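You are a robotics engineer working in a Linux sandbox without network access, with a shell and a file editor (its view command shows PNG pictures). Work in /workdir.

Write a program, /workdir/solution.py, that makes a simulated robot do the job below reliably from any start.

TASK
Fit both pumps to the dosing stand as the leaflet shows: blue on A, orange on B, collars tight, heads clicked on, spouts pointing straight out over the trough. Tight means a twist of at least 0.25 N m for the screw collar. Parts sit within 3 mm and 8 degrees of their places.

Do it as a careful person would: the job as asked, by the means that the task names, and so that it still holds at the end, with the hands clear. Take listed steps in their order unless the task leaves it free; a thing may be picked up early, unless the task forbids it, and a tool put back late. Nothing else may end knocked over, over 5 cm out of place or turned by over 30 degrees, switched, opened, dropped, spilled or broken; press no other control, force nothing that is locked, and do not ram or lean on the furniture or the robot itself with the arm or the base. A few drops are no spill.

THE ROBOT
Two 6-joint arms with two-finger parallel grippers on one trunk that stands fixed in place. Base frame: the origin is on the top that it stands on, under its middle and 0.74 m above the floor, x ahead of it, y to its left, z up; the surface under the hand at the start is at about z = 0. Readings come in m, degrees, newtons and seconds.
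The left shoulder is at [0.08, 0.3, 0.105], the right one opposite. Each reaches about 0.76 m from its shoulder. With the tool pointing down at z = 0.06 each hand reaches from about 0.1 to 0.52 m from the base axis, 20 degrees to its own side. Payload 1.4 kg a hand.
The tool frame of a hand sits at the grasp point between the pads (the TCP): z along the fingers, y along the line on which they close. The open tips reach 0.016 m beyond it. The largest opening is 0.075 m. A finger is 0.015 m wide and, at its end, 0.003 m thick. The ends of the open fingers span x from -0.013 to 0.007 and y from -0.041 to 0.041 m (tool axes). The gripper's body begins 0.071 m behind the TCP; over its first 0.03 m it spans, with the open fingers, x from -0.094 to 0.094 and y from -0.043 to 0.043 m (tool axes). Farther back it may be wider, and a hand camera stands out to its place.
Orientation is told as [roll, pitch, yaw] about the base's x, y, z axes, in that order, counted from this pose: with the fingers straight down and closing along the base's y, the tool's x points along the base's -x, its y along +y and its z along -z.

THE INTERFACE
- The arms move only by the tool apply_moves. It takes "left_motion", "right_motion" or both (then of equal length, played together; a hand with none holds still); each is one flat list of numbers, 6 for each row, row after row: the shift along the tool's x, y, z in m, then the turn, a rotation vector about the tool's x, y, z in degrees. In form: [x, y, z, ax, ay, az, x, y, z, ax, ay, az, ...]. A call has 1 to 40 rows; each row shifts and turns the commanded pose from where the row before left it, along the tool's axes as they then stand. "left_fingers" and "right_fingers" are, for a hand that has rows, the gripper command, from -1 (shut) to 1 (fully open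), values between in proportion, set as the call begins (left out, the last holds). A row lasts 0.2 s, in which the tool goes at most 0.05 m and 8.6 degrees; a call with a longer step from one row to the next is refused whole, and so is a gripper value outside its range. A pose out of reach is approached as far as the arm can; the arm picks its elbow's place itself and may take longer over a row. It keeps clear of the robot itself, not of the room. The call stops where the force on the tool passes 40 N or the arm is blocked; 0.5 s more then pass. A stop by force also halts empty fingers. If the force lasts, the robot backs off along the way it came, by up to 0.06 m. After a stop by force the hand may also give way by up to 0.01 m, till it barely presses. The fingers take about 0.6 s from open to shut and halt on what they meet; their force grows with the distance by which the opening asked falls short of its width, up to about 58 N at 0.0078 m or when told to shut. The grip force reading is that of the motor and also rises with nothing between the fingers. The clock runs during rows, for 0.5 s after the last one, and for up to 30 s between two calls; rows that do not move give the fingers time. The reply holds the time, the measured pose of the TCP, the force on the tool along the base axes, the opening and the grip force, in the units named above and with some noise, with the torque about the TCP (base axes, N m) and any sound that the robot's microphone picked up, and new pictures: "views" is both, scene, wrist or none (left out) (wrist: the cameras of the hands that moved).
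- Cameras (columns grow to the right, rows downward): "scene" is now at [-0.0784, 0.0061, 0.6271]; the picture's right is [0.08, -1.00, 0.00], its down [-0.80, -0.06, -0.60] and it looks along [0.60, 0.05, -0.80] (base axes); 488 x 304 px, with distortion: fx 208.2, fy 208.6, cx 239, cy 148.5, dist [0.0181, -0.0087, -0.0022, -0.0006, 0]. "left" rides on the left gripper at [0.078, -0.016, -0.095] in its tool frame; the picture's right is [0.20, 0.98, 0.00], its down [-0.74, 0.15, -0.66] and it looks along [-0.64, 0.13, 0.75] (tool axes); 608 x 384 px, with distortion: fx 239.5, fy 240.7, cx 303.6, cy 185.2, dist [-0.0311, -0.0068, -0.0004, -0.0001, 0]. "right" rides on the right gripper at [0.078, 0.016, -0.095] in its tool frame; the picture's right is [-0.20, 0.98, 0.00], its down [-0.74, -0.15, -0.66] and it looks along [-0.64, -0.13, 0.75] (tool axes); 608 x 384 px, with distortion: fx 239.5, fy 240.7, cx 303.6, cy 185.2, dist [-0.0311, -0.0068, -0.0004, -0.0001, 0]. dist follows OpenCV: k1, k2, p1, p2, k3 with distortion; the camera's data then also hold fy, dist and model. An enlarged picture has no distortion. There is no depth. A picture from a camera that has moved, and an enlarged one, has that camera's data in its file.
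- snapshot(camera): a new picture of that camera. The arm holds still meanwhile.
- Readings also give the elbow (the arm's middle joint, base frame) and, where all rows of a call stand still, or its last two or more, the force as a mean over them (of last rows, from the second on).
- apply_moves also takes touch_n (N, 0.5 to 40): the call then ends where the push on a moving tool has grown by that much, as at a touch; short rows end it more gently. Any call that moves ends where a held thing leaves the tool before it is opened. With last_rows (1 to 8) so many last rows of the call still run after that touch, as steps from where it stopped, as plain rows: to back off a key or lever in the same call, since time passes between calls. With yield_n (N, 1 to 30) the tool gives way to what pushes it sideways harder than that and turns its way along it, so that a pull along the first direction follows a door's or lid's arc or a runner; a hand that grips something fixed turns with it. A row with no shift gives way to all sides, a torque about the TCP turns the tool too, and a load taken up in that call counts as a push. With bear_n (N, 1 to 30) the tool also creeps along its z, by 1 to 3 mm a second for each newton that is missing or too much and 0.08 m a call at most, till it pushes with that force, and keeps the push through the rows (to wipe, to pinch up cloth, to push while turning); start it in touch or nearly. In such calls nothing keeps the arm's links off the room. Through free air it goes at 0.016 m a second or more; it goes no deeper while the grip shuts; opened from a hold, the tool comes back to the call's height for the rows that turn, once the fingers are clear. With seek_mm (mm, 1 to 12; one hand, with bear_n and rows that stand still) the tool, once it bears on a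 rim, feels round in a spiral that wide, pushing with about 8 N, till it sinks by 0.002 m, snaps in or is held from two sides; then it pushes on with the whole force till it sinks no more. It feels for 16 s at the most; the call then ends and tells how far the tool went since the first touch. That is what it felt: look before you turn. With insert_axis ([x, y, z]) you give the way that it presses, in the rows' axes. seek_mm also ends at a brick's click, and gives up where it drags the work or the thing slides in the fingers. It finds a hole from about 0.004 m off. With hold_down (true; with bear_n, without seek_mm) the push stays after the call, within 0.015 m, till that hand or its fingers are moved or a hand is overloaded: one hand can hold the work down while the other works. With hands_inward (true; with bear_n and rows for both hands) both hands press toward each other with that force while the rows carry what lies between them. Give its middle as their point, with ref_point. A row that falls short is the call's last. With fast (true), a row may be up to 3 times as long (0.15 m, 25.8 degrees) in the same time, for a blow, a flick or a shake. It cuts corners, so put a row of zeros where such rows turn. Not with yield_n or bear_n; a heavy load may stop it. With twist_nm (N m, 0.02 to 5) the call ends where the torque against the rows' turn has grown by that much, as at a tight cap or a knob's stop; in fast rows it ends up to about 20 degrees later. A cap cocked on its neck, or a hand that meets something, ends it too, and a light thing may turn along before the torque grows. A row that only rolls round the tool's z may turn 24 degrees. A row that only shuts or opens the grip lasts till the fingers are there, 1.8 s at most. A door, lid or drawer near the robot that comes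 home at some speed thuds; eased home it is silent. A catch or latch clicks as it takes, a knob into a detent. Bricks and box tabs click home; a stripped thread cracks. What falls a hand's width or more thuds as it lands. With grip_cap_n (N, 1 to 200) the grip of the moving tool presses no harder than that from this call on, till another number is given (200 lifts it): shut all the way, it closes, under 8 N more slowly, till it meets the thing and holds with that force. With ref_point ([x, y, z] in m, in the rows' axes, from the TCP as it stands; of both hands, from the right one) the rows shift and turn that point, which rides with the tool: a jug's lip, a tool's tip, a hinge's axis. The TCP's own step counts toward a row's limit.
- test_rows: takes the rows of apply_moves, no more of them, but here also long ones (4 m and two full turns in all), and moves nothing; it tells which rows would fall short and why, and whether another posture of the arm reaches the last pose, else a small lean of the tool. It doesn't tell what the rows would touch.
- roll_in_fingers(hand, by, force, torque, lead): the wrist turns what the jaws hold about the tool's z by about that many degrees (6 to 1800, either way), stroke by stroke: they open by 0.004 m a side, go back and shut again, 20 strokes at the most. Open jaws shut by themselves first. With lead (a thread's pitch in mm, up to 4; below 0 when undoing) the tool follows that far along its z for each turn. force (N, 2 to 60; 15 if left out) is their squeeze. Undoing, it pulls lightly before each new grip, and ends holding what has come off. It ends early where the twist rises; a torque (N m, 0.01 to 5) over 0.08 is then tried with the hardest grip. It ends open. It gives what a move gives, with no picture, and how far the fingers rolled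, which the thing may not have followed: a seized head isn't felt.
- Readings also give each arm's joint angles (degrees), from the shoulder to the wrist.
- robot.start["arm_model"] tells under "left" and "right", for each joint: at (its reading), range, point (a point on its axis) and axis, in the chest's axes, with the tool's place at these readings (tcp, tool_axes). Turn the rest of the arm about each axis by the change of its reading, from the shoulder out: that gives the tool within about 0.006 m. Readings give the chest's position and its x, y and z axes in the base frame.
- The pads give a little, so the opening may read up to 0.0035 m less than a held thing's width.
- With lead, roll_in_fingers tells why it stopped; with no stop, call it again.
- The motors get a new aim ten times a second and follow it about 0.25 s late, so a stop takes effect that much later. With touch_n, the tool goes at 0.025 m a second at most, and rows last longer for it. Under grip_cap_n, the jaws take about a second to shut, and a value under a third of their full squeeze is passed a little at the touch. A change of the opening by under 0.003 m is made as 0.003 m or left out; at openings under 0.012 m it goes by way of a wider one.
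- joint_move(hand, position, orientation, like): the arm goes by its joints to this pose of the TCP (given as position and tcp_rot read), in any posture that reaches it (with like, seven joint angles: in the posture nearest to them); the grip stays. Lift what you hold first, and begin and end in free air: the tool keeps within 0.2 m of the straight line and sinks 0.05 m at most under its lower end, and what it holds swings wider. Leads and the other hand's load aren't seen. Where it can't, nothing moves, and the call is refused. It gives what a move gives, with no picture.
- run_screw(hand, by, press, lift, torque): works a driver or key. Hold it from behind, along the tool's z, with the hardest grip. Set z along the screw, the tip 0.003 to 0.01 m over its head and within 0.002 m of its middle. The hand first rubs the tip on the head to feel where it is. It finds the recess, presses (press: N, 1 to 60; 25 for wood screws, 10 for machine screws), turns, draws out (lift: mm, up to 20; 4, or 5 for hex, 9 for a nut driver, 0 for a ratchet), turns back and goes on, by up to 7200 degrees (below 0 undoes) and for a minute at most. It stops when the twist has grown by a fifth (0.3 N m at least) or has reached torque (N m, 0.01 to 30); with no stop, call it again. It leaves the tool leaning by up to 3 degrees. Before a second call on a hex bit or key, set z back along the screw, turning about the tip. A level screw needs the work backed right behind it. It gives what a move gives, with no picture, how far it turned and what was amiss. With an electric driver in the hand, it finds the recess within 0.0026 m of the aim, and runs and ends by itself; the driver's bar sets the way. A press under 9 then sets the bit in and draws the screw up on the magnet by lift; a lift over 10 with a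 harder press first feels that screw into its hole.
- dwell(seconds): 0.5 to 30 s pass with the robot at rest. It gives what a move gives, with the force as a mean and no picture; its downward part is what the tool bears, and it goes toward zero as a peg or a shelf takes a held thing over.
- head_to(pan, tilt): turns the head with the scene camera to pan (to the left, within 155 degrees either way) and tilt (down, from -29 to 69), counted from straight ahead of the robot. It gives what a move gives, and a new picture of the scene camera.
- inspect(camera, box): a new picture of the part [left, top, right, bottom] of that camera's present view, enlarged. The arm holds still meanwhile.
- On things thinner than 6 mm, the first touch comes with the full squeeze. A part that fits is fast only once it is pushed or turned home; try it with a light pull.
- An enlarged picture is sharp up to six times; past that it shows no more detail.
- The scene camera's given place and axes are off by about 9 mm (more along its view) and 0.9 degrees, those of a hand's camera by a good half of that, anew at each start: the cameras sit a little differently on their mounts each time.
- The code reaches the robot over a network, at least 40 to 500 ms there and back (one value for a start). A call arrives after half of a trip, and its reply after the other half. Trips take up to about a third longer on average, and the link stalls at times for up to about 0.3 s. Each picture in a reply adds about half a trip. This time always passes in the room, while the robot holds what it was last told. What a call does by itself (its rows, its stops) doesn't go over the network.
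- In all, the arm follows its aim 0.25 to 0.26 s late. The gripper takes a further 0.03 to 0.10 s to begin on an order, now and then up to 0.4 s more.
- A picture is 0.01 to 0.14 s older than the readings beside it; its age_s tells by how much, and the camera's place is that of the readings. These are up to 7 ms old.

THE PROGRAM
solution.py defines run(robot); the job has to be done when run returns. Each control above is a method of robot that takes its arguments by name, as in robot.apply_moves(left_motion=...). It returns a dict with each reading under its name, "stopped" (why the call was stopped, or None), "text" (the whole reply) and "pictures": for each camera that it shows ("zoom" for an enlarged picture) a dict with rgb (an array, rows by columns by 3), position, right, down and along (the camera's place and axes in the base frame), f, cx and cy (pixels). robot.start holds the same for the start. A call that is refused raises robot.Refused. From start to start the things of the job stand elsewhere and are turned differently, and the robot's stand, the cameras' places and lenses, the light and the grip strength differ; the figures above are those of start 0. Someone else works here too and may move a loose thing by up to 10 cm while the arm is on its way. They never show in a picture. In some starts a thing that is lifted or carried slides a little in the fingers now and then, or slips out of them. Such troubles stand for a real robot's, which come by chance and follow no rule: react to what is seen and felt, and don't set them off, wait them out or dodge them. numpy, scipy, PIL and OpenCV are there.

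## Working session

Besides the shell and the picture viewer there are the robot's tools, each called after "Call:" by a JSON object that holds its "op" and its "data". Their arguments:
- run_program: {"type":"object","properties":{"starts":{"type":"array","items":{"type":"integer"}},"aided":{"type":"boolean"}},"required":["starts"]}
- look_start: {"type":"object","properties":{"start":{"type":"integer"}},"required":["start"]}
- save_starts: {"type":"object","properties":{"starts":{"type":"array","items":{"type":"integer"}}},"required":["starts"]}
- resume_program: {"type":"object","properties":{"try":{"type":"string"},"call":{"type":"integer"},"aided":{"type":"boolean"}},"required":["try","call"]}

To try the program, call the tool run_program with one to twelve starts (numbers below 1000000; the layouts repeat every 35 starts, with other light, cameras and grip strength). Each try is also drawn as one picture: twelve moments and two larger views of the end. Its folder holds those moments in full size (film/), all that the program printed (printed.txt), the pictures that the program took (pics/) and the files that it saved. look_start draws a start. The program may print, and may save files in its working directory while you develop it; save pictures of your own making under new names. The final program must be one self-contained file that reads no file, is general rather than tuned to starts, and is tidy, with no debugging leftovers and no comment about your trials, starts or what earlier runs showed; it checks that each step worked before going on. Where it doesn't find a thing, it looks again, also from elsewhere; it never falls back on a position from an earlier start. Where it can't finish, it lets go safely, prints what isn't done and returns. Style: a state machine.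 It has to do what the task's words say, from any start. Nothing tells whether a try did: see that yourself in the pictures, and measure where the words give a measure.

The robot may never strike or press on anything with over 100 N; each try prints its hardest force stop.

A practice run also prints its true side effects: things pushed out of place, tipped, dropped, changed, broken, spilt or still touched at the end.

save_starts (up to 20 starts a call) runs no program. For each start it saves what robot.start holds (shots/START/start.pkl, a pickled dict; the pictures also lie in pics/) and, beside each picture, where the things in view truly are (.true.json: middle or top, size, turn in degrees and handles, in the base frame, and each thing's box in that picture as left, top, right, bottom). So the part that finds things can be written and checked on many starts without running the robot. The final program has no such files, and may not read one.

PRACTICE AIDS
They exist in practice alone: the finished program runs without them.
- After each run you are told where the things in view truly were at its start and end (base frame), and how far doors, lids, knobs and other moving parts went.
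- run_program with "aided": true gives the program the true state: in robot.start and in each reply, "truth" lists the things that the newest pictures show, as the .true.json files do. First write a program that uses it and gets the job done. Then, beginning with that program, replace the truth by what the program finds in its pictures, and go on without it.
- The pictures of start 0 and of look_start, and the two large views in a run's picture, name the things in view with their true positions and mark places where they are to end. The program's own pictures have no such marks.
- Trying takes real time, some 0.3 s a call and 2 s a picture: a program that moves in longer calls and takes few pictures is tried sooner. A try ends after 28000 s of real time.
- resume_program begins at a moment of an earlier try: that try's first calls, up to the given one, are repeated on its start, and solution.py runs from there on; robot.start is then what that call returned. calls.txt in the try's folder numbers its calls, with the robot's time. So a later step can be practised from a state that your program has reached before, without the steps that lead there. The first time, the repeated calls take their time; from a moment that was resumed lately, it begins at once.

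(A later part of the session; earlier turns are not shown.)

Call:
{"op": "run_program", "data": {"starts": [720,721,723,724,727,728,729,731,732,733,734,98765]}}

```text
start 720: the program ran to its end; ended at 843 s after 499 calls; force stops 1, the hardest at 40 N; side effects: none; picture: runs/035_start720/film.png
truly, at the start (base frame, m): dosing stand middle [0.275, -0.014, 0.057], turned -84.0 degrees; blue pump barrel middle [0.278, 0.161, 0.022], turned 84.0 degrees; blue stroke ring middle [0.237, -0.335, 0.012], turned -67.0 degrees; orange pump barrel middle [0.499, -0.221, 0.014], turned -157.0 degrees; orange stroke ring middle [0.335, 0.346, 0.013], turned -8.0 degrees; screw collar middle [0.261, 0.278, 0.018], turned 45.0 degrees; blue pump head middle [0.428, 0.343, 0.015], turned -127.0 degrees; screw collar middle [0.303, -0.202, 0.018], turned -38.0 degrees; orange pump head middle [0.39, -0.337, 0.022], turned 119.0 degrees; second pump parts board middle [0.343, -0.259, 0.055], turned -91.0 degrees; first pump parts board middle [0.34, 0.225, 0.055], turned -90.0 degrees; pump leaflet middle [0.606, -0.006, 0.133], turned -91.0 degrees
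truly, at the end (base frame, m): dosing stand middle [0.275, -0.014, 0.057], turned -84.0 degrees; blue pump barrel middle [0.299, 0.045, 0.094], turned 32.0 degrees; blue stroke ring middle [0.3, 0.044, 0.127], turned 124.0 degrees; orange pump barrel middle [0.312, -0.074, 0.094], turned -111.0 degrees; orange stroke ring middle [0.312, -0.074, 0.134], turned -102.0 degrees; screw collar middle [0.299, 0.045, 0.111], turned -26.0 degrees; blue pump head middle [0.272, 0.042, 0.178], turned -84.0 degrees; screw collar middle [0.312, -0.074, 0.111], turned -46.0 degrees; orange pump head middle [0.285, -0.077, 0.177], turned -84.0 degrees; second pump parts board middle [0.343, -0.259, 0.055], turned -91.0 degrees; first pump parts board middle [0.34, 0.225, 0.055], turned -90.0 degrees
Both pumps are fitted.

start 721: the program ran to its end; ended at 836 s after 531 calls; force stops 0; side effects: none; picture: runs/035_start721/film.png
truly, at the start (base frame, m): dosing stand middle [0.297, -0.021, 0.057], turned 99.0 degrees; blue pump barrel middle [0.397, 0.214, 0.022], turned -110.0 degrees; blue stroke ring middle [0.346, -0.247, 0.014], turned -96.0 degrees; orange pump barrel middle [0.269, -0.25, 0.022], turned -66.0 degrees; orange stroke ring middle [0.289, 0.254, 0.022], turned 72.0 degrees; screw collar middle [0.438, 0.134, 0.015], turned -89.0 degrees; blue pump head middle [0.41, 0.345, 0.017], turned 167.0 degrees; screw collar middle [0.276, -0.351, 0.018], turned 80.0 degrees; orange pump head middle [0.393, -0.307, 0.022], turned -95.0 degrees; second pump parts board middle [0.341, -0.269, 0.055], turned -91.0 degrees; first pump parts board middle [0.34, 0.225, 0.055], turned -90.0 degrees; pump leaflet middle [0.608, 0.017,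 0.133], turned -86.0 degrees
truly, at the end (base frame, m): dosing stand middle [0.297, -0.021, 0.057], turned 99.0 degrees; blue pump barrel middle [0.276, -0.081, 0.094], turned -41.0 degrees; blue stroke ring middle [0.276, -0.081, 0.127], turned -96.0 degrees; orange pump barrel middle [0.257, 0.038, 0.094], turned -9.0 degrees; orange stroke ring middle [0.257, 0.039, 0.134], turned 19.0 degrees; screw collar middle [0.257, 0.038, 0.111], turned -138.0 degrees; blue pump head middle [0.303, -0.077, 0.178], turned 99.0 degrees; screw collar middle [0.276, -0.081, 0.111], turned 142.0 degrees; orange pump head middle [0.284, 0.043, 0.177], turned 99.0 degrees; second pump parts board middle [0.341, -0.269, 0.055], turned -91.0 degrees; first pump parts board middle [0.34, 0.225, 0.055], turned -90.0 degrees
Both pumps are fitted.

start 723: the program ran to its end; ended at 1275 s after 860 calls; force stops 0; side effects: none; picture: runs/035_start723/film.png
truly, at the start (base frame, m): dosing stand middle [0.302, -0.133, 0.057], turned -4.0 degrees; blue pump barrel middle [0.421, 0.125, 0.022], turned 11.0 degrees; blue stroke ring middle [0.234, -0.435, 0.012], turned 29.0 degrees; orange pump barrel middle [0.347, -0.321, 0.022], turned -30.0 degrees; orange stroke ring middle [0.444, 0.242, 0.013], turned 160.0 degrees; screw collar middle [0.267, 0.222, 0.018], turned -106.0 degrees; blue pump head middle [0.342, 0.028, 0.022], turned 11.0 degrees; screw collar middle [0.241, -0.345, 0.018], turned 173.0 degrees; orange pump head middle [0.448, -0.419, 0.022], turned 133.0 degrees; second pump parts board middle [0.337, -0.394, 0.055], turned -86.0 degrees; first pump parts board middle [0.331, 0.134, 0.055], turned -96.0 degrees; pump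 leaflet middle [0.598, -0.118, 0.133], turned -88.0 degrees
truly, at the end (base frame, m): dosing stand middle [0.302, -0.133, 0.057], turned -4.0 degrees; blue pump barrel middle [0.249, -0.099, 0.094], turned 20.0 degrees; blue stroke ring middle [0.25, -0.099, 0.127], turned -144.0 degrees; orange pump barrel middle [0.368, -0.109, 0.094], turned 112.0 degrees; orange stroke ring middle [0.369, -0.108, 0.134], turned 144.0 degrees; screw collar middle [0.368, -0.108, 0.111], turned -158.0 degrees; blue pump head middle [0.248, -0.127, 0.176], turned -4.0 degrees; screw collar middle [0.249, -0.099, 0.111], turned -118.0 degrees; orange pump head middle [0.366, -0.136, 0.178], turned -4.0 degrees; second pump parts board middle [0.337, -0.394, 0.055], turned -86.0 degrees
Setback with the ring of the orange pump: it catches on its way down
Setback with the ring of the orange pump: it catches on its way down
Both pumps are fitted.

start 724: the program ran to its end; ended at 846 s after 534 calls; force stops 0; side effects: none; picture: runs/035_start724/film.png
truly, at the start (base frame, m): dosing stand middle [0.287, 0.038, 0.057], turned -19.0 degrees; blue pump barrel middle [0.367, 0.251, 0.022], turned -44.0 degrees; blue stroke ring middle [0.272, -0.287, 0.014], turned -156.0 degrees; orange pump barrel middle [0.42, -0.186, 0.022], turned 5.0 degrees; orange stroke ring middle [0.272, 0.395, 0.013], turned -4.0 degrees; screw collar middle [0.251, 0.205, 0.018], turned 25.0 degrees; blue pump head middle [0.392, 0.395, 0.017], turned -173.0 degrees; screw collar middle [0.256, -0.198, 0.018], turned -141.0 degrees; orange pump head middle [0.387, -0.307, 0.022], turned 56.0 degrees; first pump parts board middle [0.34, 0.275, 0.055], turned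 -90.0 degrees; second pump parts board middle [0.334, -0.227, 0.055], turned -86.0 degrees; pump leaflet middle [0.588, 0.006, 0.133], turned -88.0 degrees
truly, at the end (base frame, m): dosing stand middle [0.287, 0.038, 0.057], turned -19.0 degrees; blue pump barrel middle [0.244, 0.086, 0.094], turned 18.0 degrees; blue stroke ring middle [0.243, 0.085, 0.127], turned -75.0 degrees; orange pump barrel middle [0.357, 0.046, 0.094], turned 142.0 degrees; orange stroke ring middle [0.356, 0.045, 0.134], turned -139.0 degrees; screw collar middle [0.244, 0.085, 0.111], turned -46.0 degrees; blue pump head middle [0.235, 0.06, 0.177], turned -19.0 degrees; screw collar middle [0.357, 0.045, 0.111], turned 155.0 degrees; orange pump head middle [0.349, 0.02, 0.177], turned -17.0 degrees; first pump parts board middle [0.34, 0.275, 0.055], turned -90.0 degrees; second pump parts board middle [0.334, -0.227, 0.055], turned -86.0 degrees
Setback with the collar of the orange pump: something holds the right hand back
Both pumps are fitted.

start 727: the program ran to its end; ended at 983 s after 579 calls; force stops 0; side effects: none; picture: runs/035_start727/film.png
truly, at the start (base frame, m): dosing stand middle [0.243, -0.057, 0.057], turned 2.0 degrees; blue pump barrel middle [0.283, 0.277, 0.02], turned -24.0 degrees; blue stroke ring middle [0.41, -0.251, 0.011], turned 103.0 degrees; orange pump barrel middle [0.356, -0.2, 0.02], turned 63.0 degrees; orange stroke ring middle [0.44, 0.214, 0.022], turned 22.0 degrees; screw collar middle [0.317, 0.083, 0.018], turned 34.0 degrees; blue pump head middle [0.382, 0.2, 0.022], turned 175.0 degrees; screw collar middle [0.422, -0.364, 0.018], turned -142.0 degrees; orange pump head middle [0.301, -0.374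, 0.022], turned -89.0 degrees; second pump parts board middle [0.327, -0.326, 0.055], turned -65.0 degrees; first pump parts board middle [0.345, 0.171, 0.055], turned -93.0 degrees; pump leaflet middle [0.611, -0.132, 0.133], turned -96.0 degrees
truly, at the end (base frame, m): dosing stand middle [0.243, -0.057, 0.057], turned 2.0 degrees; blue pump barrel middle [0.186, -0.03, 0.094], turned 31.0 degrees; blue stroke ring middle [0.186, -0.03, 0.127], turned -157.0 degrees; orange pump barrel middle [0.306, -0.026, 0.094], turned 81.0 degrees; orange stroke ring middle [0.305, -0.025, 0.134], turned -11.0 degrees; screw collar middle [0.186, -0.029, 0.111], turned -7.0 degrees; blue pump head middle [0.186, -0.057, 0.177], turned 2.0 degrees; screw collar middle [0.306, -0.025, 0.111], turned -93.0 degrees; orange pump head middle [0.307, -0.053, 0.177], turned 2.0 degrees; second pump parts board middle [0.327, -0.326, 0.055], turned -65.0 degrees
Both pumps are fitted.

start 728: the program ran to its end; ended at 876 s after 517 calls; force stops 0; side effects: none; picture: runs/035_start728/film.png
truly, at the start (base frame, m): dosing stand middle [0.282, 0.028, 0.057], turned -99.0 degrees; blue pump barrel middle [0.42, 0.228, 0.022], turned -171.0 degrees; blue stroke ring middle [0.331, -0.201, 0.014], turned -38.0 degrees; orange pump barrel middle [0.402, -0.279, 0.022], turned -39.0 degrees; orange stroke ring middle [0.352, 0.397, 0.013], turned 0.0 degrees; screw collar middle [0.326, 0.238, 0.018], turned -111.0 degrees; blue pump head middle [0.428, 0.373, 0.022], turned 166.0 degrees; screw collar middle [0.237, -0.176, 0.018], turned 3.0 degrees; orange pump head middle [0.298, -0.274, 0.022], turned -127.0 degrees; first pump parts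 board middle [0.34, 0.275, 0.055], turned -90.0 degrees; second pump parts board middle [0.331, -0.214, 0.055], turned -89.0 degrees; pump leaflet middle [0.614, -0.039, 0.133], turned -100.0 degrees
truly, at the end (base frame, m): dosing stand middle [0.282, 0.028, 0.057], turned -99.0 degrees; blue pump barrel middle [0.32, 0.079, 0.094], turned 41.0 degrees; blue stroke ring middle [0.32, 0.079, 0.127], turned 45.0 degrees; orange pump barrel middle [0.301, -0.04, 0.094], turned 143.0 degrees; orange stroke ring middle [0.3, -0.04, 0.134], turned -95.0 degrees; screw collar middle [0.32, 0.079, 0.111], turned -155.0 degrees; blue pump head middle [0.293, 0.083, 0.177], turned -99.0 degrees; screw collar middle [0.301, -0.04, 0.111], turned -27.0 degrees; orange pump head middle [0.274, -0.035, 0.177], turned -99.0 degrees; first pump parts board middle [0.34, 0.275, 0.055], turned -90.0 degrees; second pump parts board middle [0.331, -0.214, 0.055], turned -89.0 degrees
Both pumps are fitted.

start 729: the program ran to its end; ended at 1463 s after 1171 calls; force stops 0; side effects: none; picture: runs/035_start729/film.png
truly, at the start (base frame, m): dosing stand middle [0.267, 0.073, 0.057], turned -94.0 degrees; blue pump barrel middle [0.382, 0.236, 0.021], turned 170.0 degrees; blue stroke ring middle [0.342, -0.265, 0.012], turned -166.0 degrees; orange pump barrel middle [0.326, -0.169, 0.022], turned 77.0 degrees; orange stroke ring middle [0.258, 0.404, 0.022], turned 49.0 degrees; screw collar middle [0.24, 0.28, 0.018], turned -90.0 degrees; blue pump head middle [0.326, 0.363, 0.022], turned 158.0 degrees; screw collar middle [0.264, -0.121, 0.018], turned -157.0 degrees; orange pump head middle [0.256, -0.249, 0.022], turned -2.0 degrees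; first pump parts board middle [0.29, 0.325, 0.055], turned -90.0 degrees; second pump parts board middle [0.29, -0.165, 0.055], turned -90.0 degrees; pump leaflet middle [0.548, 0.147, 0.133], turned -91.0 degrees
truly, at the end (base frame, m): dosing stand middle [0.259, 0.077, 0.057], turned -91.0 degrees; blue pump barrel middle [0.29, 0.132, 0.094], turned 51.0 degrees; blue stroke ring middle [0.291, 0.132, 0.127], turned -16.0 degrees; orange pump barrel middle [0.288, 0.013, 0.094], turned 139.0 degrees; orange stroke ring middle [0.289, 0.013, 0.134], turned -21.0 degrees; screw collar middle [0.29, 0.132, 0.111], turned -103.0 degrees; blue pump head middle [0.262, 0.131, 0.174], turned -89.0 degrees; screw collar middle [0.288, 0.012, 0.111], turned -138.0 degrees; orange pump head middle [0.261, 0.013, 0.178], turned -91.0 degrees; first pump parts board middle [0.29, 0.325, 0.055], turned -90.0 degrees
Setback with the collar of the blue pump: not found where expected: collar
Setback with the head of the blue pump: it comes off under a light pull
Setback with the head of the blue pump: it comes off under a light pull
Setback with the head of the blue pump: it does not go onto the pin
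Setback with the head of the blue pump: it comes off under a light pull
Setback with the head of the blue pump: it comes off under a light pull
Both pumps are fitted.

start 731: the program ran to its end; ended at 1278 s after 744 calls; force stops 0; side effects: none; picture: runs/035_start731/film.png
truly, at the start (base frame, m): dosing stand middle [0.33, 0.08, 0.057], turned -90.0 degrees; blue pump barrel middle [0.427, 0.245, 0.022], turned 165.0 degrees; blue stroke ring middle [0.373, -0.248, 0.014], turned 35.0 degrees; orange pump barrel middle [0.35, -0.149, 0.022], turned -151.0 degrees; orange stroke ring middle [0.281, 0.433, 0.017], turned -81.0 degrees; screw collar middle [0.35, 0.243, 0.018], turned -79.0 degrees; blue pump head middle [0.386, 0.386, 0.022], turned 22.0 degrees; screw collar middle [0.231, -0.149, 0.016], turned 155.0 degrees; orange pump head middle [0.425, -0.235, 0.022], turned -3.0 degrees; first pump parts board middle [0.34, 0.325, 0.055], turned -90.0 degrees; second pump parts board middle [0.34, -0.165, 0.055], turned -90.0 degrees; pump leaflet middle [0.611, 0.023, 0.133], turned -85.0 degrees
truly, at the end (base frame, m): dosing stand middle [0.33, 0.08, 0.057], turned -90.0 degrees; blue pump barrel middle [0.361, 0.136, 0.094], turned 84.0 degrees; blue stroke ring middle [0.36, 0.136, 0.127], turned 155.0 degrees; orange pump barrel middle [0.361, 0.016, 0.094], turned 144.0 degrees; orange stroke ring middle [0.36, 0.016, 0.134], turned -180.0 degrees; screw collar middle [0.36, 0.016, 0.111], turned -85.0 degrees; blue pump head middle [0.333, 0.136, 0.177], turned -90.0 degrees; screw collar middle [0.36, 0.136, 0.111], turned -99.0 degrees; orange pump head middle [0.333, 0.016, 0.177], turned -90.0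 degrees; first pump parts board middle [0.34, 0.325, 0.055], turned -90.0 degrees
Setback with the collar of the orange pump: it catches on its way down
Setback with the ring of the blue pump: a pose is out of reach
Both pumps are fitted.

start 732: the program ran to its end; ended at 1057 s after 539 calls; force stops 0; side effects: none; picture: runs/035_start732/film.png
truly, at the start (base frame, m): dosing stand middle [0.33, 0.08, 0.057], turned -90.0 degrees; blue pump barrel middle [0.357, 0.269, 0.022], turned -163.0 degrees; blue stroke ring middle [0.294, -0.255, 0.014], turned 49.0 degrees; orange pump barrel middle [0.483, -0.097, 0.014], turned -166.0 degrees; orange stroke ring middle [0.469, 0.242, 0.013], turned 91.0 degrees; screw collar middle [0.287, 0.3, 0.018], turned 52.0 degrees; blue pump head middle [0.384, 0.391, 0.022], turned 28.0 degrees; screw collar middle [0.29, -0.088, 0.018], turned -118.0 degrees; orange pump head middle [0.367, -0.178, 0.022], turned -91.0 degrees; first pump parts board middle [0.34, 0.325, 0.055], turned -90.0 degrees; second pump parts board middle [0.34, -0.165, 0.055], turned -90.0 degrees; pump leaflet middle [0.593, 0.032, 0.133], turned -88.0 degrees
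truly, at the end (base frame, m): dosing stand middle [0.33, 0.08, 0.057], turned -90.0 degrees; blue pump barrel middle [0.361, 0.136, 0.094], turned 70.0 degrees; blue stroke ring middle [0.361, 0.136, 0.127], turned 120.0 degrees; orange pump barrel middle [0.361, 0.015, 0.094], turned -76.0 degrees; orange stroke ring middle [0.361, 0.015, 0.134], turned 11.0 degrees; screw collar middle [0.36, 0.136, 0.111], turned 1.0 degrees; blue pump head middle [0.334, 0.135, 0.177], turned -90.0 degrees; screw collar middle [0.36, 0.016, 0.111], turned -124.0 degrees; orange pump head middle [0.333, 0.016, 0.177], turned -90.0 degrees; first pump parts board middle [0.34, 0.325, 0.055], turned -90.0 degrees
Both pumps are fitted.

start 733: the program ran to its end; ended at 872 s after 546 calls; force stops 0; side effects: none; picture: runs/035_start733/film.png
truly, at the start (base frame, m): dosing stand middle [0.301, -0.021, 0.057], turned -25.0 degrees; blue pump barrel middle [0.446, 0.237, 0.02], turned 93.0 degrees; blue stroke ring middle [0.304, -0.24, 0.014], turned 58.0 degrees; orange pump barrel middle [0.487, -0.26, 0.014], turned -155.0 degrees; orange stroke ring middle [0.432, 0.163, 0.022], turned 137.0 degrees; screw collar middle [0.276, 0.193, 0.018], turned 95.0 degrees; blue pump head middle [0.412, 0.32, 0.022], turned -69.0 degrees; screw collar middle [0.228, -0.226, 0.016], turned 49.0 degrees; orange pump head middle [0.346, -0.343, 0.022], turned -152.0 degrees; second pump parts board middle [0.338, -0.292, 0.055], turned -89.0 degrees; first pump parts board middle [0.346, 0.244, 0.055], turned -89.0 degrees; pump leaflet middle [0.616, -0.066, 0.133], turned -96.0 degrees
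truly, at the end (base frame, m): dosing stand middle [0.301, -0.021, 0.057], turned -25.0 degrees; blue pump barrel middle [0.262, 0.03, 0.094], turned 56.0 degrees; blue stroke ring middle [0.262, 0.03, 0.127], turned 15.0 degrees; orange pump barrel middle [0.372, -0.021, 0.094], turned -102.0 degrees; orange stroke ring middle [0.371, -0.02, 0.134], turned 80.0 degrees; screw collar middle [0.263, 0.029, 0.111], turned 49.0 degrees; blue pump head middle [0.251, 0.005, 0.177], turned -25.0 degrees; screw collar middle [0.372, -0.021, 0.111], turned 102.0 degrees; orange pump head middle [0.36, -0.046, 0.177], turned -24.0 degrees; second pump parts board middle [0.338, -0.292, 0.055], turned -89.0 degrees; first pump parts board middle [0.346, 0.244, 0.055], turned -89.0 degrees
Both pumps are fitted.

start 734: the program ran to its end; ended at 1043 s after 672 calls; force stops 0; side effects: none; picture: runs/035_start734/film.png
truly, at the start (base frame, m): dosing stand middle [0.22, -0.07, 0.057], turned 42.0 degrees; blue pump barrel middle [0.214, 0.279, 0.02], turned -165.0 degrees; blue stroke ring middle [0.321, -0.256, 0.014], turned 173.0 degrees; orange pump barrel middle [0.286, -0.373, 0.022], turned 175.0 degrees; orange stroke ring middle [0.406, 0.248, 0.013], turned -87.0 degrees; screw collar middle [0.203, 0.126, 0.018], turned 161.0 degrees; blue pump head middle [0.312, 0.254, 0.022], turned -36.0 degrees; screw collar middle [0.215, -0.367, 0.018], turned 34.0 degrees; orange pump head middle [0.384, -0.423, 0.022], turned 25.0 degrees; second pump parts board middle [0.282, -0.338, 0.055], turned -83.0 degrees; first pump parts board middle [0.284, 0.189, 0.055], turned -88.0 degrees; pump leaflet middle [0.572, -0.1, 0.133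], turned -98.0 degrees
truly, at the end (base frame, m): dosing stand middle [0.22, -0.07, 0.057], turned 42.0 degrees; blue pump barrel middle [0.159, -0.085, 0.094], turned 51.0 degrees; blue stroke ring middle [0.159, -0.084, 0.127], turned 22.0 degrees; orange pump barrel middle [0.248, -0.005, 0.094], turned -161.0 degrees; orange stroke ring middle [0.248, -0.005, 0.134], turned -133.0 degrees; screw collar middle [0.158, -0.085, 0.111], turned 98.0 degrees; blue pump head middle [0.177, -0.105, 0.178], turned 42.0 degrees; screw collar middle [0.248, -0.005, 0.111], turned 153.0 degrees; orange pump head middle [0.266, -0.025, 0.178], turned 42.0 degrees; second pump parts board middle [0.282, -0.338, 0.055], turned -83.0 degrees; first pump parts board middle [0.284, 0.189, 0.055], turned -88.0 degrees
Setback with the ring of the orange pump: not found where expected: orange ring
Setback with the ring of the orange pump: not found where expected: orange ring
Both pumps are fitted.

start 98765: the program ran to its end; ended at 875 s after 515 calls; force stops 0; side effects: none; picture: runs/035_start98765/film.png
truly, at the start (base frame, m): dosing stand middle [0.277, 0.084, 0.057], turned 153.0 degrees; blue pump barrel middle [0.416, 0.267, 0.09], turned -160.0 degrees; blue stroke ring middle [0.279, -0.253, 0.014], turned -21.0 degrees; orange pump barrel middle [0.35, -0.162, 0.022], turned 91.0 degrees; orange stroke ring middle [0.346, 0.285, 0.022], turned -127.0 degrees; screw collar middle [0.29, 0.28, 0.018], turned -90.0 degrees; blue pump head middle [0.358, 0.439, 0.017], turned -144.0 degrees; screw collar middle [0.287, -0.095, 0.018], turned -168.0 degrees; orange pump head middle [0.423, -0.256, 0.014], turned 139.0 degrees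; first pump parts board middle [0.34, 0.325, 0.055], turned -90.0 degrees; second pump parts board middle [0.34, -0.165, 0.055], turned -90.0 degrees; pump leaflet middle [0.606, 0.063, 0.133], turned -83.0 degrees
truly, at the end (base frame, m): dosing stand middle [0.277, 0.084, 0.057], turned 153.0 degrees; blue pump barrel middle [0.313, 0.032, 0.094], turned 148.0 degrees; blue stroke ring middle [0.312, 0.031, 0.127], turned 79.0 degrees; orange pump barrel middle [0.208, 0.086, 0.094], turned 146.0 degrees; orange stroke ring middle [0.208, 0.087, 0.134], turned 179.0 degrees; screw collar middle [0.314, 0.031, 0.111], turned -163.0 degrees; blue pump head middle [0.325, 0.056, 0.178], turned 153.0 degrees; screw collar middle [0.207, 0.086, 0.111], turned -149.0 degrees; orange pump head middle [0.22, 0.11, 0.177], turned 153.0 degrees; first pump parts board middle [0.34, 0.325, 0.055], turned -90.0 degrees
Both pumps are fitted.
```

```bash
cd /workdir
ls runs/035_start729/film; awk '{print $3,$4}' runs/035_start729/calls.txt | sort | uniq -c; ls runs/035_start729/pics | wc -l; cat src/45_arm.py
```

```text
00_0s.png
01_70s.png
02_127s.png
03_245s.png
04_492s.png
05_771s.png
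06_827s.png
07_1010s.png
08_1103s.png
09_1241s.png
10_1376s.png
11_1463s.png
    781 s apply_moves
      1 s head_to
    340 s inspect
     49 s snapshot
786
# ---------------------------------------------------------------- cameras and arms

class Setback(Exception):
    """A step did not go as it should."""


class Camera(Place):
    FINEST = 0.2 * MM    # The least that a pixel is to span; the models are no truer than that.

    def __init__(self, robot, name, lens, parent, local, covariance, arm=None):
        super().__init__(parent, local, covariance)
        self.robot, self.name, self.lens, self.arm = robot, name, lens, arm
        self.told_mount = local
        lens.camera = self

    def take(self, points=None):
        """A new view: the whole one, or enlarged to what holds these points of the room."""
        if points is None:
            view = View(self.robot.snapshot(camera=self.name)['pictures'][self.name], self)
        else:
            view = View(self.robot.inspect(camera=self.name, box=self.box(points))['pictures']['zoom'], self)
        if self.arm:
            self.arm.take_in_pose(view.told @ inverse(self.told_mount), self.arm.joints, 0.2 * DEG)
        return view

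    def box(self, points):
        size = np.array([self.lens.width, self.lens.height])
        points = carry(inverse(self.pose), points)
        pixels = np.clip(self.lens.pixels(points), 0, size)
        least = max(1 / 6, self.lens.focal[0] * self.FINEST / max(points[:, 2].mean(), 0.06))
        half = size / 2 * np.clip((np.ptp(pixels, axis=0) / size).max() * 1.2 + 0.03, least, 0.95)
        middle = np.clip((pixels.min(0) + pixels.max(0)) / 2, half, size - half)
        return np.clip([middle - half, middle + half], 0, size).ravel().tolist()


class Arm:
    """Moves one arm. Its poses are true ones, as far as the cameras have shown them; postures are as read."""

    WANDER = spread_of(1.0, 0.25)
    JITTER = spread_of(0.12, 0.08)

    def __init__(self, robot, room, name):
        self.robot, self.name, self.side = robot, name, SIDES[name]
        self.mounting = shift(0.06, 0.3 * self.side)
        self.foot = Place(room, self.mounting, spread_of(2.5, 0.6))
        self.linkage = Linkage(self.foot)
        self.flange = Place(self.linkage, np.eye(4), spread_of(3, 1.7))
        self.tool = Place(self.flange, np.eye(4), self.WANDER)
        self.fingers = [Thing(self.tool, finger_kind(side), 'finger') for side in (1, -1)]
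        self.load = None
        self.take_in(robot.start)
        self.lag = Lag(self.reading)
        lens = View(robot.start['pictures'][name])
        self.camera = Camera(robot, name, lens, self.tool, inverse(self.reading) @ lens.told,
                             spread_of(np.array([3, 3, 6]), 0.45), self)

    @property
    def joints(self):
        return self.linkage.joints

    @property
    def aim(self):
        return self.lag.aim.pose

    def take_in(self, reply):
        tilt = Rotation.from_euler('xyz', reply[self.name + '_tcp_rot'], degrees=True).as_matrix()
        swing, shoulder, _, elbow, pitch, bend, roll = reply[self.name + '_joint angles']
        joints = np.array([-self.side * swing, shoulder, elbow, pitch, self.side * (bend - 90), self.side * roll])
        self.take_in_pose(frame(tilt, reply[self.name + '_position']) @ TOOL_DOWN, joints * DEG, 0.04 * DEG)
        self.opening = reply[self.name + '_width']
        self.force = np.array(reply[self.name + '_ft_force'])
        self.moment = np.array(reply[self.name + '_moment'])
        for side, finger in zip((1, -1), self.fingers):
            finger.local = shift(y=side * self.opening / 2)

    def take_in_pose(self, reading, joints, doubt):
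        """Takes in a reading of the tool's pose, together with joint angles that are that doubtful."""
        self.reading = reading
        links = self.mounting @ link_poses(joints)
        slopes = joint_slopes(links)
        joints = joints + slopes.T @ np.linalg.solve(slopes @ slopes.T + spread_of(0.08, 0.04) / doubt ** 2,
                                                     twist_of(inverse(links[-1]) @ reading))
        kept = np.exp(-length(joints - self.joints))
        self.tool.local = nudge(twist_of(self.tool.local) * kept)
        self.tool.loosen(self.WANDER * (1 - kept ** 2) + self.JITTER, kept)
        self.linkage.set(joints)

    def postures(self, poses):
        """The postures that bring the tool truly to these poses."""
        joints = solve_joints(inverse(self.foot.pose) @ poses @ inverse(self.flange.local @ self.tool.local))
        return joints - self.linkage.error(joints - self.linkage.errors[:6])

    def links(self, postures):
        links = self.foot.pose @ self.linkage.links(postures)
        links[-1] = links[-1] @ self.flange.local @ self.tool.local
        return links

    def casings(self, camera):
        """What of this arm, fingers aside, may hide things from that camera."""
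        links = self.links(self.joints)
        bodies = [(PALM, links[-1])] + [(shape, links[k]) for k, shape in LINK_CASINGS.items()]
        return bodies[:3] if camera is self.camera else bodies + [(HAND_CASING, links[-1])]

    def balls(self, postures, opening):
        """Centres (for each posture) and radii of balls that fill the hand and the forearm."""
        links = self.links(postures)
        sets = [(links[-1], jaw_balls(opening)), (links[-1], HAND_BALLS * (1, self.side, 1, 1))]
        sets += [(links[k], balls) for k, balls in LINK_BALLS.items()]
        return (np.concatenate([carry(link, balls[:, :3]) for link, balls in sets], -2),
                np.concatenate([balls[:, 3] for _, balls in sets]))

    def send(self, aims, opening=None, **options):
        """One call, with a row for each of these commanded poses. Falling short of one counts as a stop."""
        rows = []
        for before, after in zip([self.aim, *aims], aims):
            rows += (twist_of(inverse(before) @ after) / (1, 1, 1, DEG, DEG, DEG)).round(7).tolist()
        options[self.name + '_motion'] = rows
        if opening is not None:
            options[self.name + '_fingers'] = float(np.clip(2 * opening / WIDEST - 1, -1, 1))
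        try:
            reply = self.robot.apply_moves(**options)
        except self.robot.Refused as refusal:
            raise Setback(f'a move was refused: {refusal}') from refusal
        self.take_in(reply)
        self.lag.aim.reframe(inverse(self.aim) @ aims[-1])
        if 'out of reach' in reply['text']:
            reply['stopped'] = reply['stopped'] or f'the {self.name} arm falls short'
        if reply['stopped']:
            self.lag.aim.put(self.lag.room, self.reading, spread_of(2, 0.5))
        return reply

    def command(self, postures, **options):
        """Commands these postures, one a row if they are close enough. Gives why it stopped, if it did."""
        aims = [self.aim]
        for aim in self.mounting @ link_poses(np.asarray(postures))[-1]:
            aims += steps_between(aims[-1], aim, 48 * MM, 8.3 * DEG)
        for first in range(1, len(aims), 40):
            stop = self.send(aims[first:first + 40], **options)['stopped']
            if stop:
                return stop
        return None

    def drive(self, postures, free=True, **options):
        """Goes through the postures, and tells whether to the end. Only a stop on twist is no setback.

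        Each joint is led by as much as it lags; moves in free air teach how much that is.
        """
        postures = np.asarray(postures)
        if joint_room(postures).min() < min(joint_room(self.joints), 0) - DEG:
            raise Setback('a pose is out of reach')
        ways = [np.zeros(6)]
        for step in np.diff([self.joints, *postures], axis=0):
            ways.append(np.clip(ways[-1] + step / (0.08 * DEG), -1, 1))
        ways = np.rint(ways[1:])
        self.lag.leave(length(postures[-1] - self.joints))
        stop = self.command(postures + self.lag.at(postures, ways), **options)
        if stop and 'torque' not in stop:
            raise Setback(stop)
        if free:
            self.lag.learn(postures[-1], ways[-1], postures[-1] - self.joints)
        return not stop

    def push(self, pose, point, force):
        """Has a point of the tool, which rests on something in that pose, bear down on it without tilting."""
        posture = self.postures(pose)
        down = -force * pose[2, :3]
        torques = np.concatenate([down, np.cross(point, down)]) @ joint_slopes(link_poses(posture))
        aim = self.mounting @ link_poses(posture + self.lag.at(posture, 0) + torques / JOINT_STIFFNESS)[-1]
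        return self.send(steps_between(self.aim, aim, 6 * MM, 2 * DEG))

    def glide(self, pose, stride=12 * MM, free=True):
        """Takes the tool straight to that pose."""
        self.drive(self.postures(np.array(steps_between(self.tool.pose, pose, stride, 4 * DEG))), free)

    def settle(self, pose, tolerance=0.8 * MM, point=np.zeros(3)):
        """Glides there, and again, until that point of the tool is close enough; height counts less."""
        for attempt in range(8):
            miss = length((carry(pose, point) - carry(self.tool.pose, point)) * (1, 1, 0.6))
            tilt = length(turn_of(inverse(pose) @ self.tool.pose))
            if max(miss / tolerance, tilt / DEG) < 1 + 0.3 * max(attempt - 3, 0):
                return
            if attempt > 2 and miss > 5 * MM:
                raise Setback(f'something holds the {self.name} hand back')
            self.glide(pose)

    def relax(self):
        """Stops pressing on whatever the hand has met."""
        self.send(steps_between(self.aim, self.reading, 10 * MM, 4 * DEG))

    def set_jaws(self, opening, force=200):
        self.send([self.aim] * 2, opening, grip_cap_n=force)
```

View /workdir/runs/035_start729/film.png

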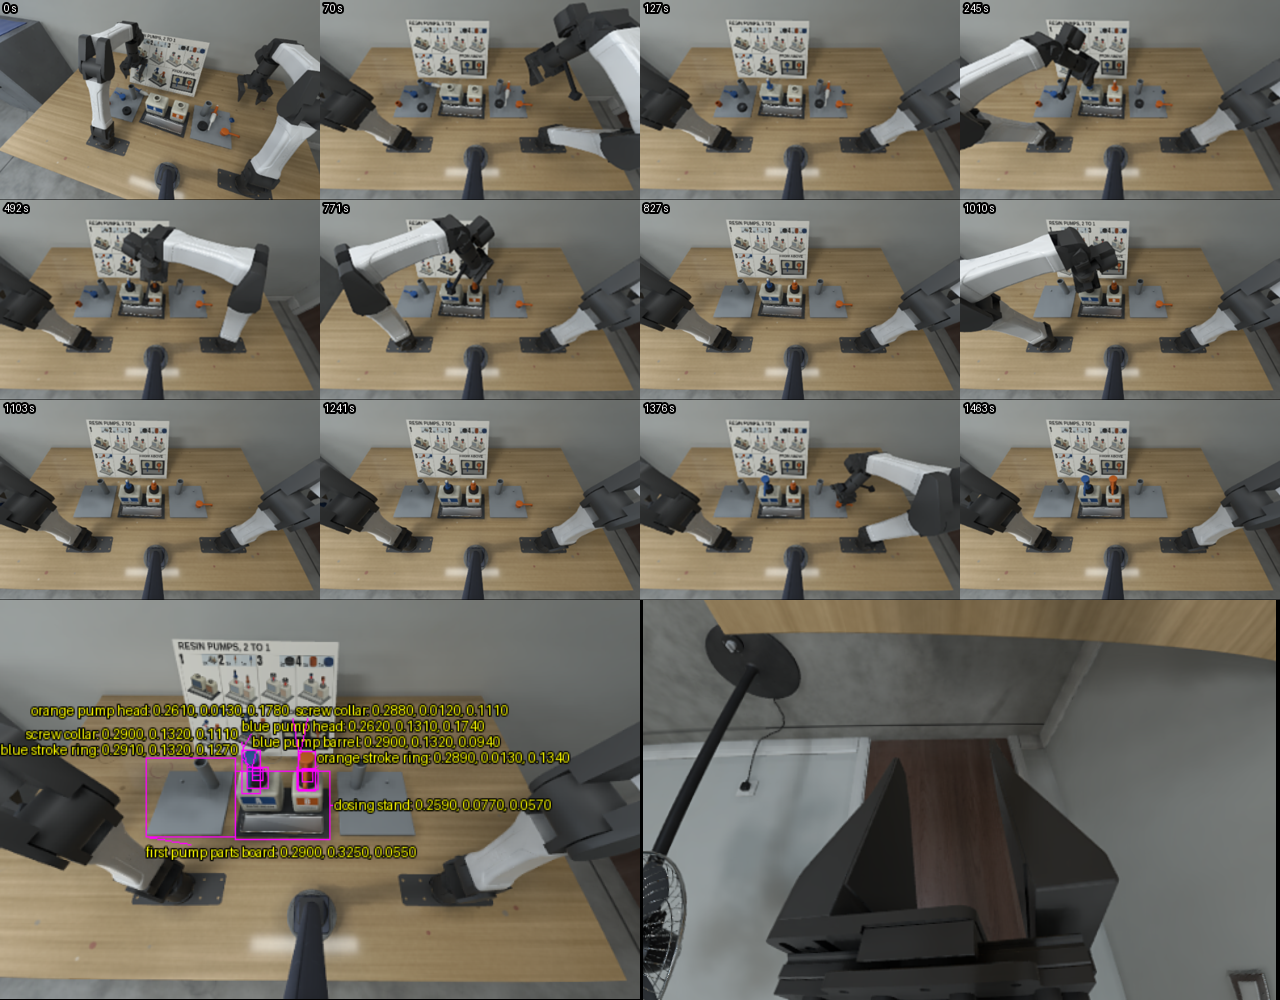

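```bash
cd /workdir; cat dev.py
```

```text
# ---- development harness
import sys,os,time,pickle,io,json,glob,traceback
sys.path.insert(0,'/workdir')
np.set_printoptions(precision=1,suppress=True,linewidth=200)
CFG=json.load(open('/workdir/cfg.json'))
LOG=open('log.txt','w')
def log(*a): LOG.write(' '.join(map(str,a))+'\n'); LOG.flush()
T0=time.time()
U=np.array([MM]*3+[DEG]*3)
class Tap:
    def __init__(s,robot): s._r=robot; s.start=robot.start; s.Refused=robot.Refused; s.n=0; s.t=0; s.truth={}; s.last=robot.start
    def __getattr__(s,n):
        fn=getattr(s._r,n)
        def g(**k):
            if time.time()-T0>CFG.get('wall',2400): raise TimeoutError('wall cap')
            r=fn(**k); s.n+=1; s.t=r.get('time_s',s.t); s.last=r
            if r.get('truth'): s.truth=r['truth']
            extra=[l for l in r['text'].split('\n') if not l.startswith(('left_','right_','time_s','chest','head pan','left joints','right joints','stops so far'))] if n not in('inspect','snapshot') else []
            if extra or r['stopped']: log(f'   [{s.n}] {n}',{a:b for a,b in k.items() if 'motion' not in a},' | '.join(extra).replace('; the commanded pose is now the measured one',''))
            return r
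        return g
def overlay(view,bodies,others=()):
    im=cv2.resize(np.clip(view.rgb,0,255).astype(np.uint8),None,fx=1.5,fy=1.5,interpolation=cv2.INTER_CUBIC)
    for k,(sh,P) in enumerate(bodies):
        e=Edges(view,sh,P,[b for j,b in enumerate(bodies) if j!=k]+list(others))
        for u,o in zip(e.pixels,e.outline):
            x,y=np.rint((u+0.5)*1.5-0.5).astype(int); cv2.circle(im,(int(x),int(y)),1,(0,255,0) if o else (255,0,255),-1)
    return im
_refine=Scene.refine
def refine(self,view,things):
    rel=lambda:{t:inverse(view.pose)@t.pose for t in things}
    a=rel(); v=_refine(self,view,things); b=rel(); n=self.camera.robot.n
    bad=[t.name for t in v if not v[t]]
    big=[f'{t.name}{twist_of(inverse(a[t])@b[t])[:5]/U[:5]}' for t in v if v[t] and (length(twist_of(inverse(a[t])@b[t])[:5]/U[:5])>2.5 and t is getattr(JOB,'part',None) or t.parent is not self.room and t.name!='finger' and length(twist_of(inverse(a[t])@b[t])[:5]/U[:5])>1)]
    log(f'   [{n}] see {view.camera.name} f{view.focal[0]:.0f} ok {len(v)-len(bad)}',*(['MISS',bad] if bad else []),*big)
    C=inverse(view.pose)
    cv2.imwrite(f'o{n:03d}.jpg',overlay(view,[(t.kind.shape,C@t.pose) for t in things],[(s,C@p) for s,p in self.bodies(view.camera,things)])[...,::-1])
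    return v
Scene.refine=refine
JOB=None
_print=print
def print(*a):
    _print(*a); log('PRINT',*a)
    if isinstance(sys.exc_info()[1],ValueError): log(traceback.format_exc())
_settle=Arm.settle
def settle(self,pose,tolerance=0.8*MM,point=np.zeros(3)):
    n=self.robot.n
    try: _settle(self,pose,tolerance,point)
    finally:
        if self.robot.n-n>3: log(f'   [{self.robot.n}] settle x{self.robot.n-n} tol {tolerance*1000:.1f}',(carry(self.tool.pose,point)-carry(pose,point))*1000,'F',self.force)
Arm.settle=settle
_retrace=Scene.retrace
def retrace(self,view,thing):
    a=thing.pose; r=_retrace(self,view,thing)
    if r: log('      retraced',thing.name,twist_of(inverse(a)@thing.pose)/U)
    return r
Scene.retrace=retrace
_drive=Arm.drive; _command=Arm.command; MOVES=open('moves.pkl','wb')
def command(self,postures,**k): self._cmd=np.array(postures); return _command(self,postures,**k)
def drive(self,postures,free=True,**k):
    q=self.joints; r=_drive(self,postures,free,**k)
    if free: pickle.dump((self.name,self.robot.n,q,np.array(postures),self._cmd,self.joints),MOVES); MOVES.flush()
    return r
Arm.drive=drive; Arm.command=command
_glide=Arm.glide
def glide(self,pose,stride=12*MM,free=True):
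    _glide(self,pose,stride,free)
    if not free: log(f'   [{self.robot.n}] felt miss',(self.tool.pose[:3,3]-pose[:3,3])*1000,where(JOB))
Arm.glide=glide
_send=Arm.send
def send(self,aims,opening=None,**k):
    r=_send(self,aims,opening,**k)
    if JOB and JOB.state.__name__=='tighten': log(f'   [{self.robot.n}] Mz {self.moment[2]:.2f}')
    if JOB and JOB.state.__name__=='press': log(f'   [{self.robot.n}] push',where(JOB))
    return r
Arm.send=send
class Pk(pickle.Pickler):
    def persistent_id(s,o):
        if isinstance(o,Tap): return 'robot'
        if isinstance(o,type) and globals().get(o.__name__) is o and o.__module__==Job.__module__: return o.__name__
class Up(pickle.Unpickler):
    def persistent_load(s,i): return s.robot if i=='robot' else globals()[i]
def where(job):
    o=''
    if job.step and job.part and job.part.parent is not job.scene.room: o+=f' part-seat {job.misfit()/U}'
    if job.arm: o+=f' w {job.arm.opening*1000:.1f} F {job.arm.force}'
    return o
def run(robot):
    global JOB
    robot=Tap(robot); t0=time.time()
    if robot.start['time_s']>0:
        start=os.getcwd().split('start')[-1].split('_')[0]
        f=glob.glob(f"/workdir/runs/{CFG['from']}_start{start}/k{CFG['call']:03d}_*.pkl")
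        f=max(f,key=os.path.getmtime) if 'state' not in CFG else [x for x in f if CFG['state'] in x][0]
        u=Up(open(f,'rb')); u.robot=robot; job=u.load(); robot.n=CFG['call']
        for a in job.scene.arms: a.take_in(robot.start)
    else: job=Job(robot)
    JOB=job
    if CFG.get('patch'): exec(open('/workdir/'+CFG['patch']).read(),globals())
    try:
      while job.state:
        name=job.state.__name__
        log(f'[{robot.n}] t={robot.t:.0f} cpu={time.process_time():.0f} {name.upper()} {job.step}'+where(job))
        if name=='approach' and job.plan: p=job.plan; log('   plan',p.arm.name,'cost %.1f'%p.cost,'at',(p.grips.middle if p.grips else p.shove)[:3,3]*1000,'lean %.0f'%(np.arctan2(-p.tool[2,0],-p.tool[2,2])/DEG))
        if name in CFG.get('keep',[]) or name.startswith('fit'):
            with open(f'k{robot.n:03d}_{name}.pkl','wb') as f: Pk(f).dump(job)
        if f'{name} {job.step}'.startswith(CFG.get('stop','#')): break
        job.advance()
    except Exception as e:
        log(traceback.format_exc()); print('CRASH',repr(e))
    log('end',robot.n,robot.t,'wall %.0f'%(time.time()-t0))
```

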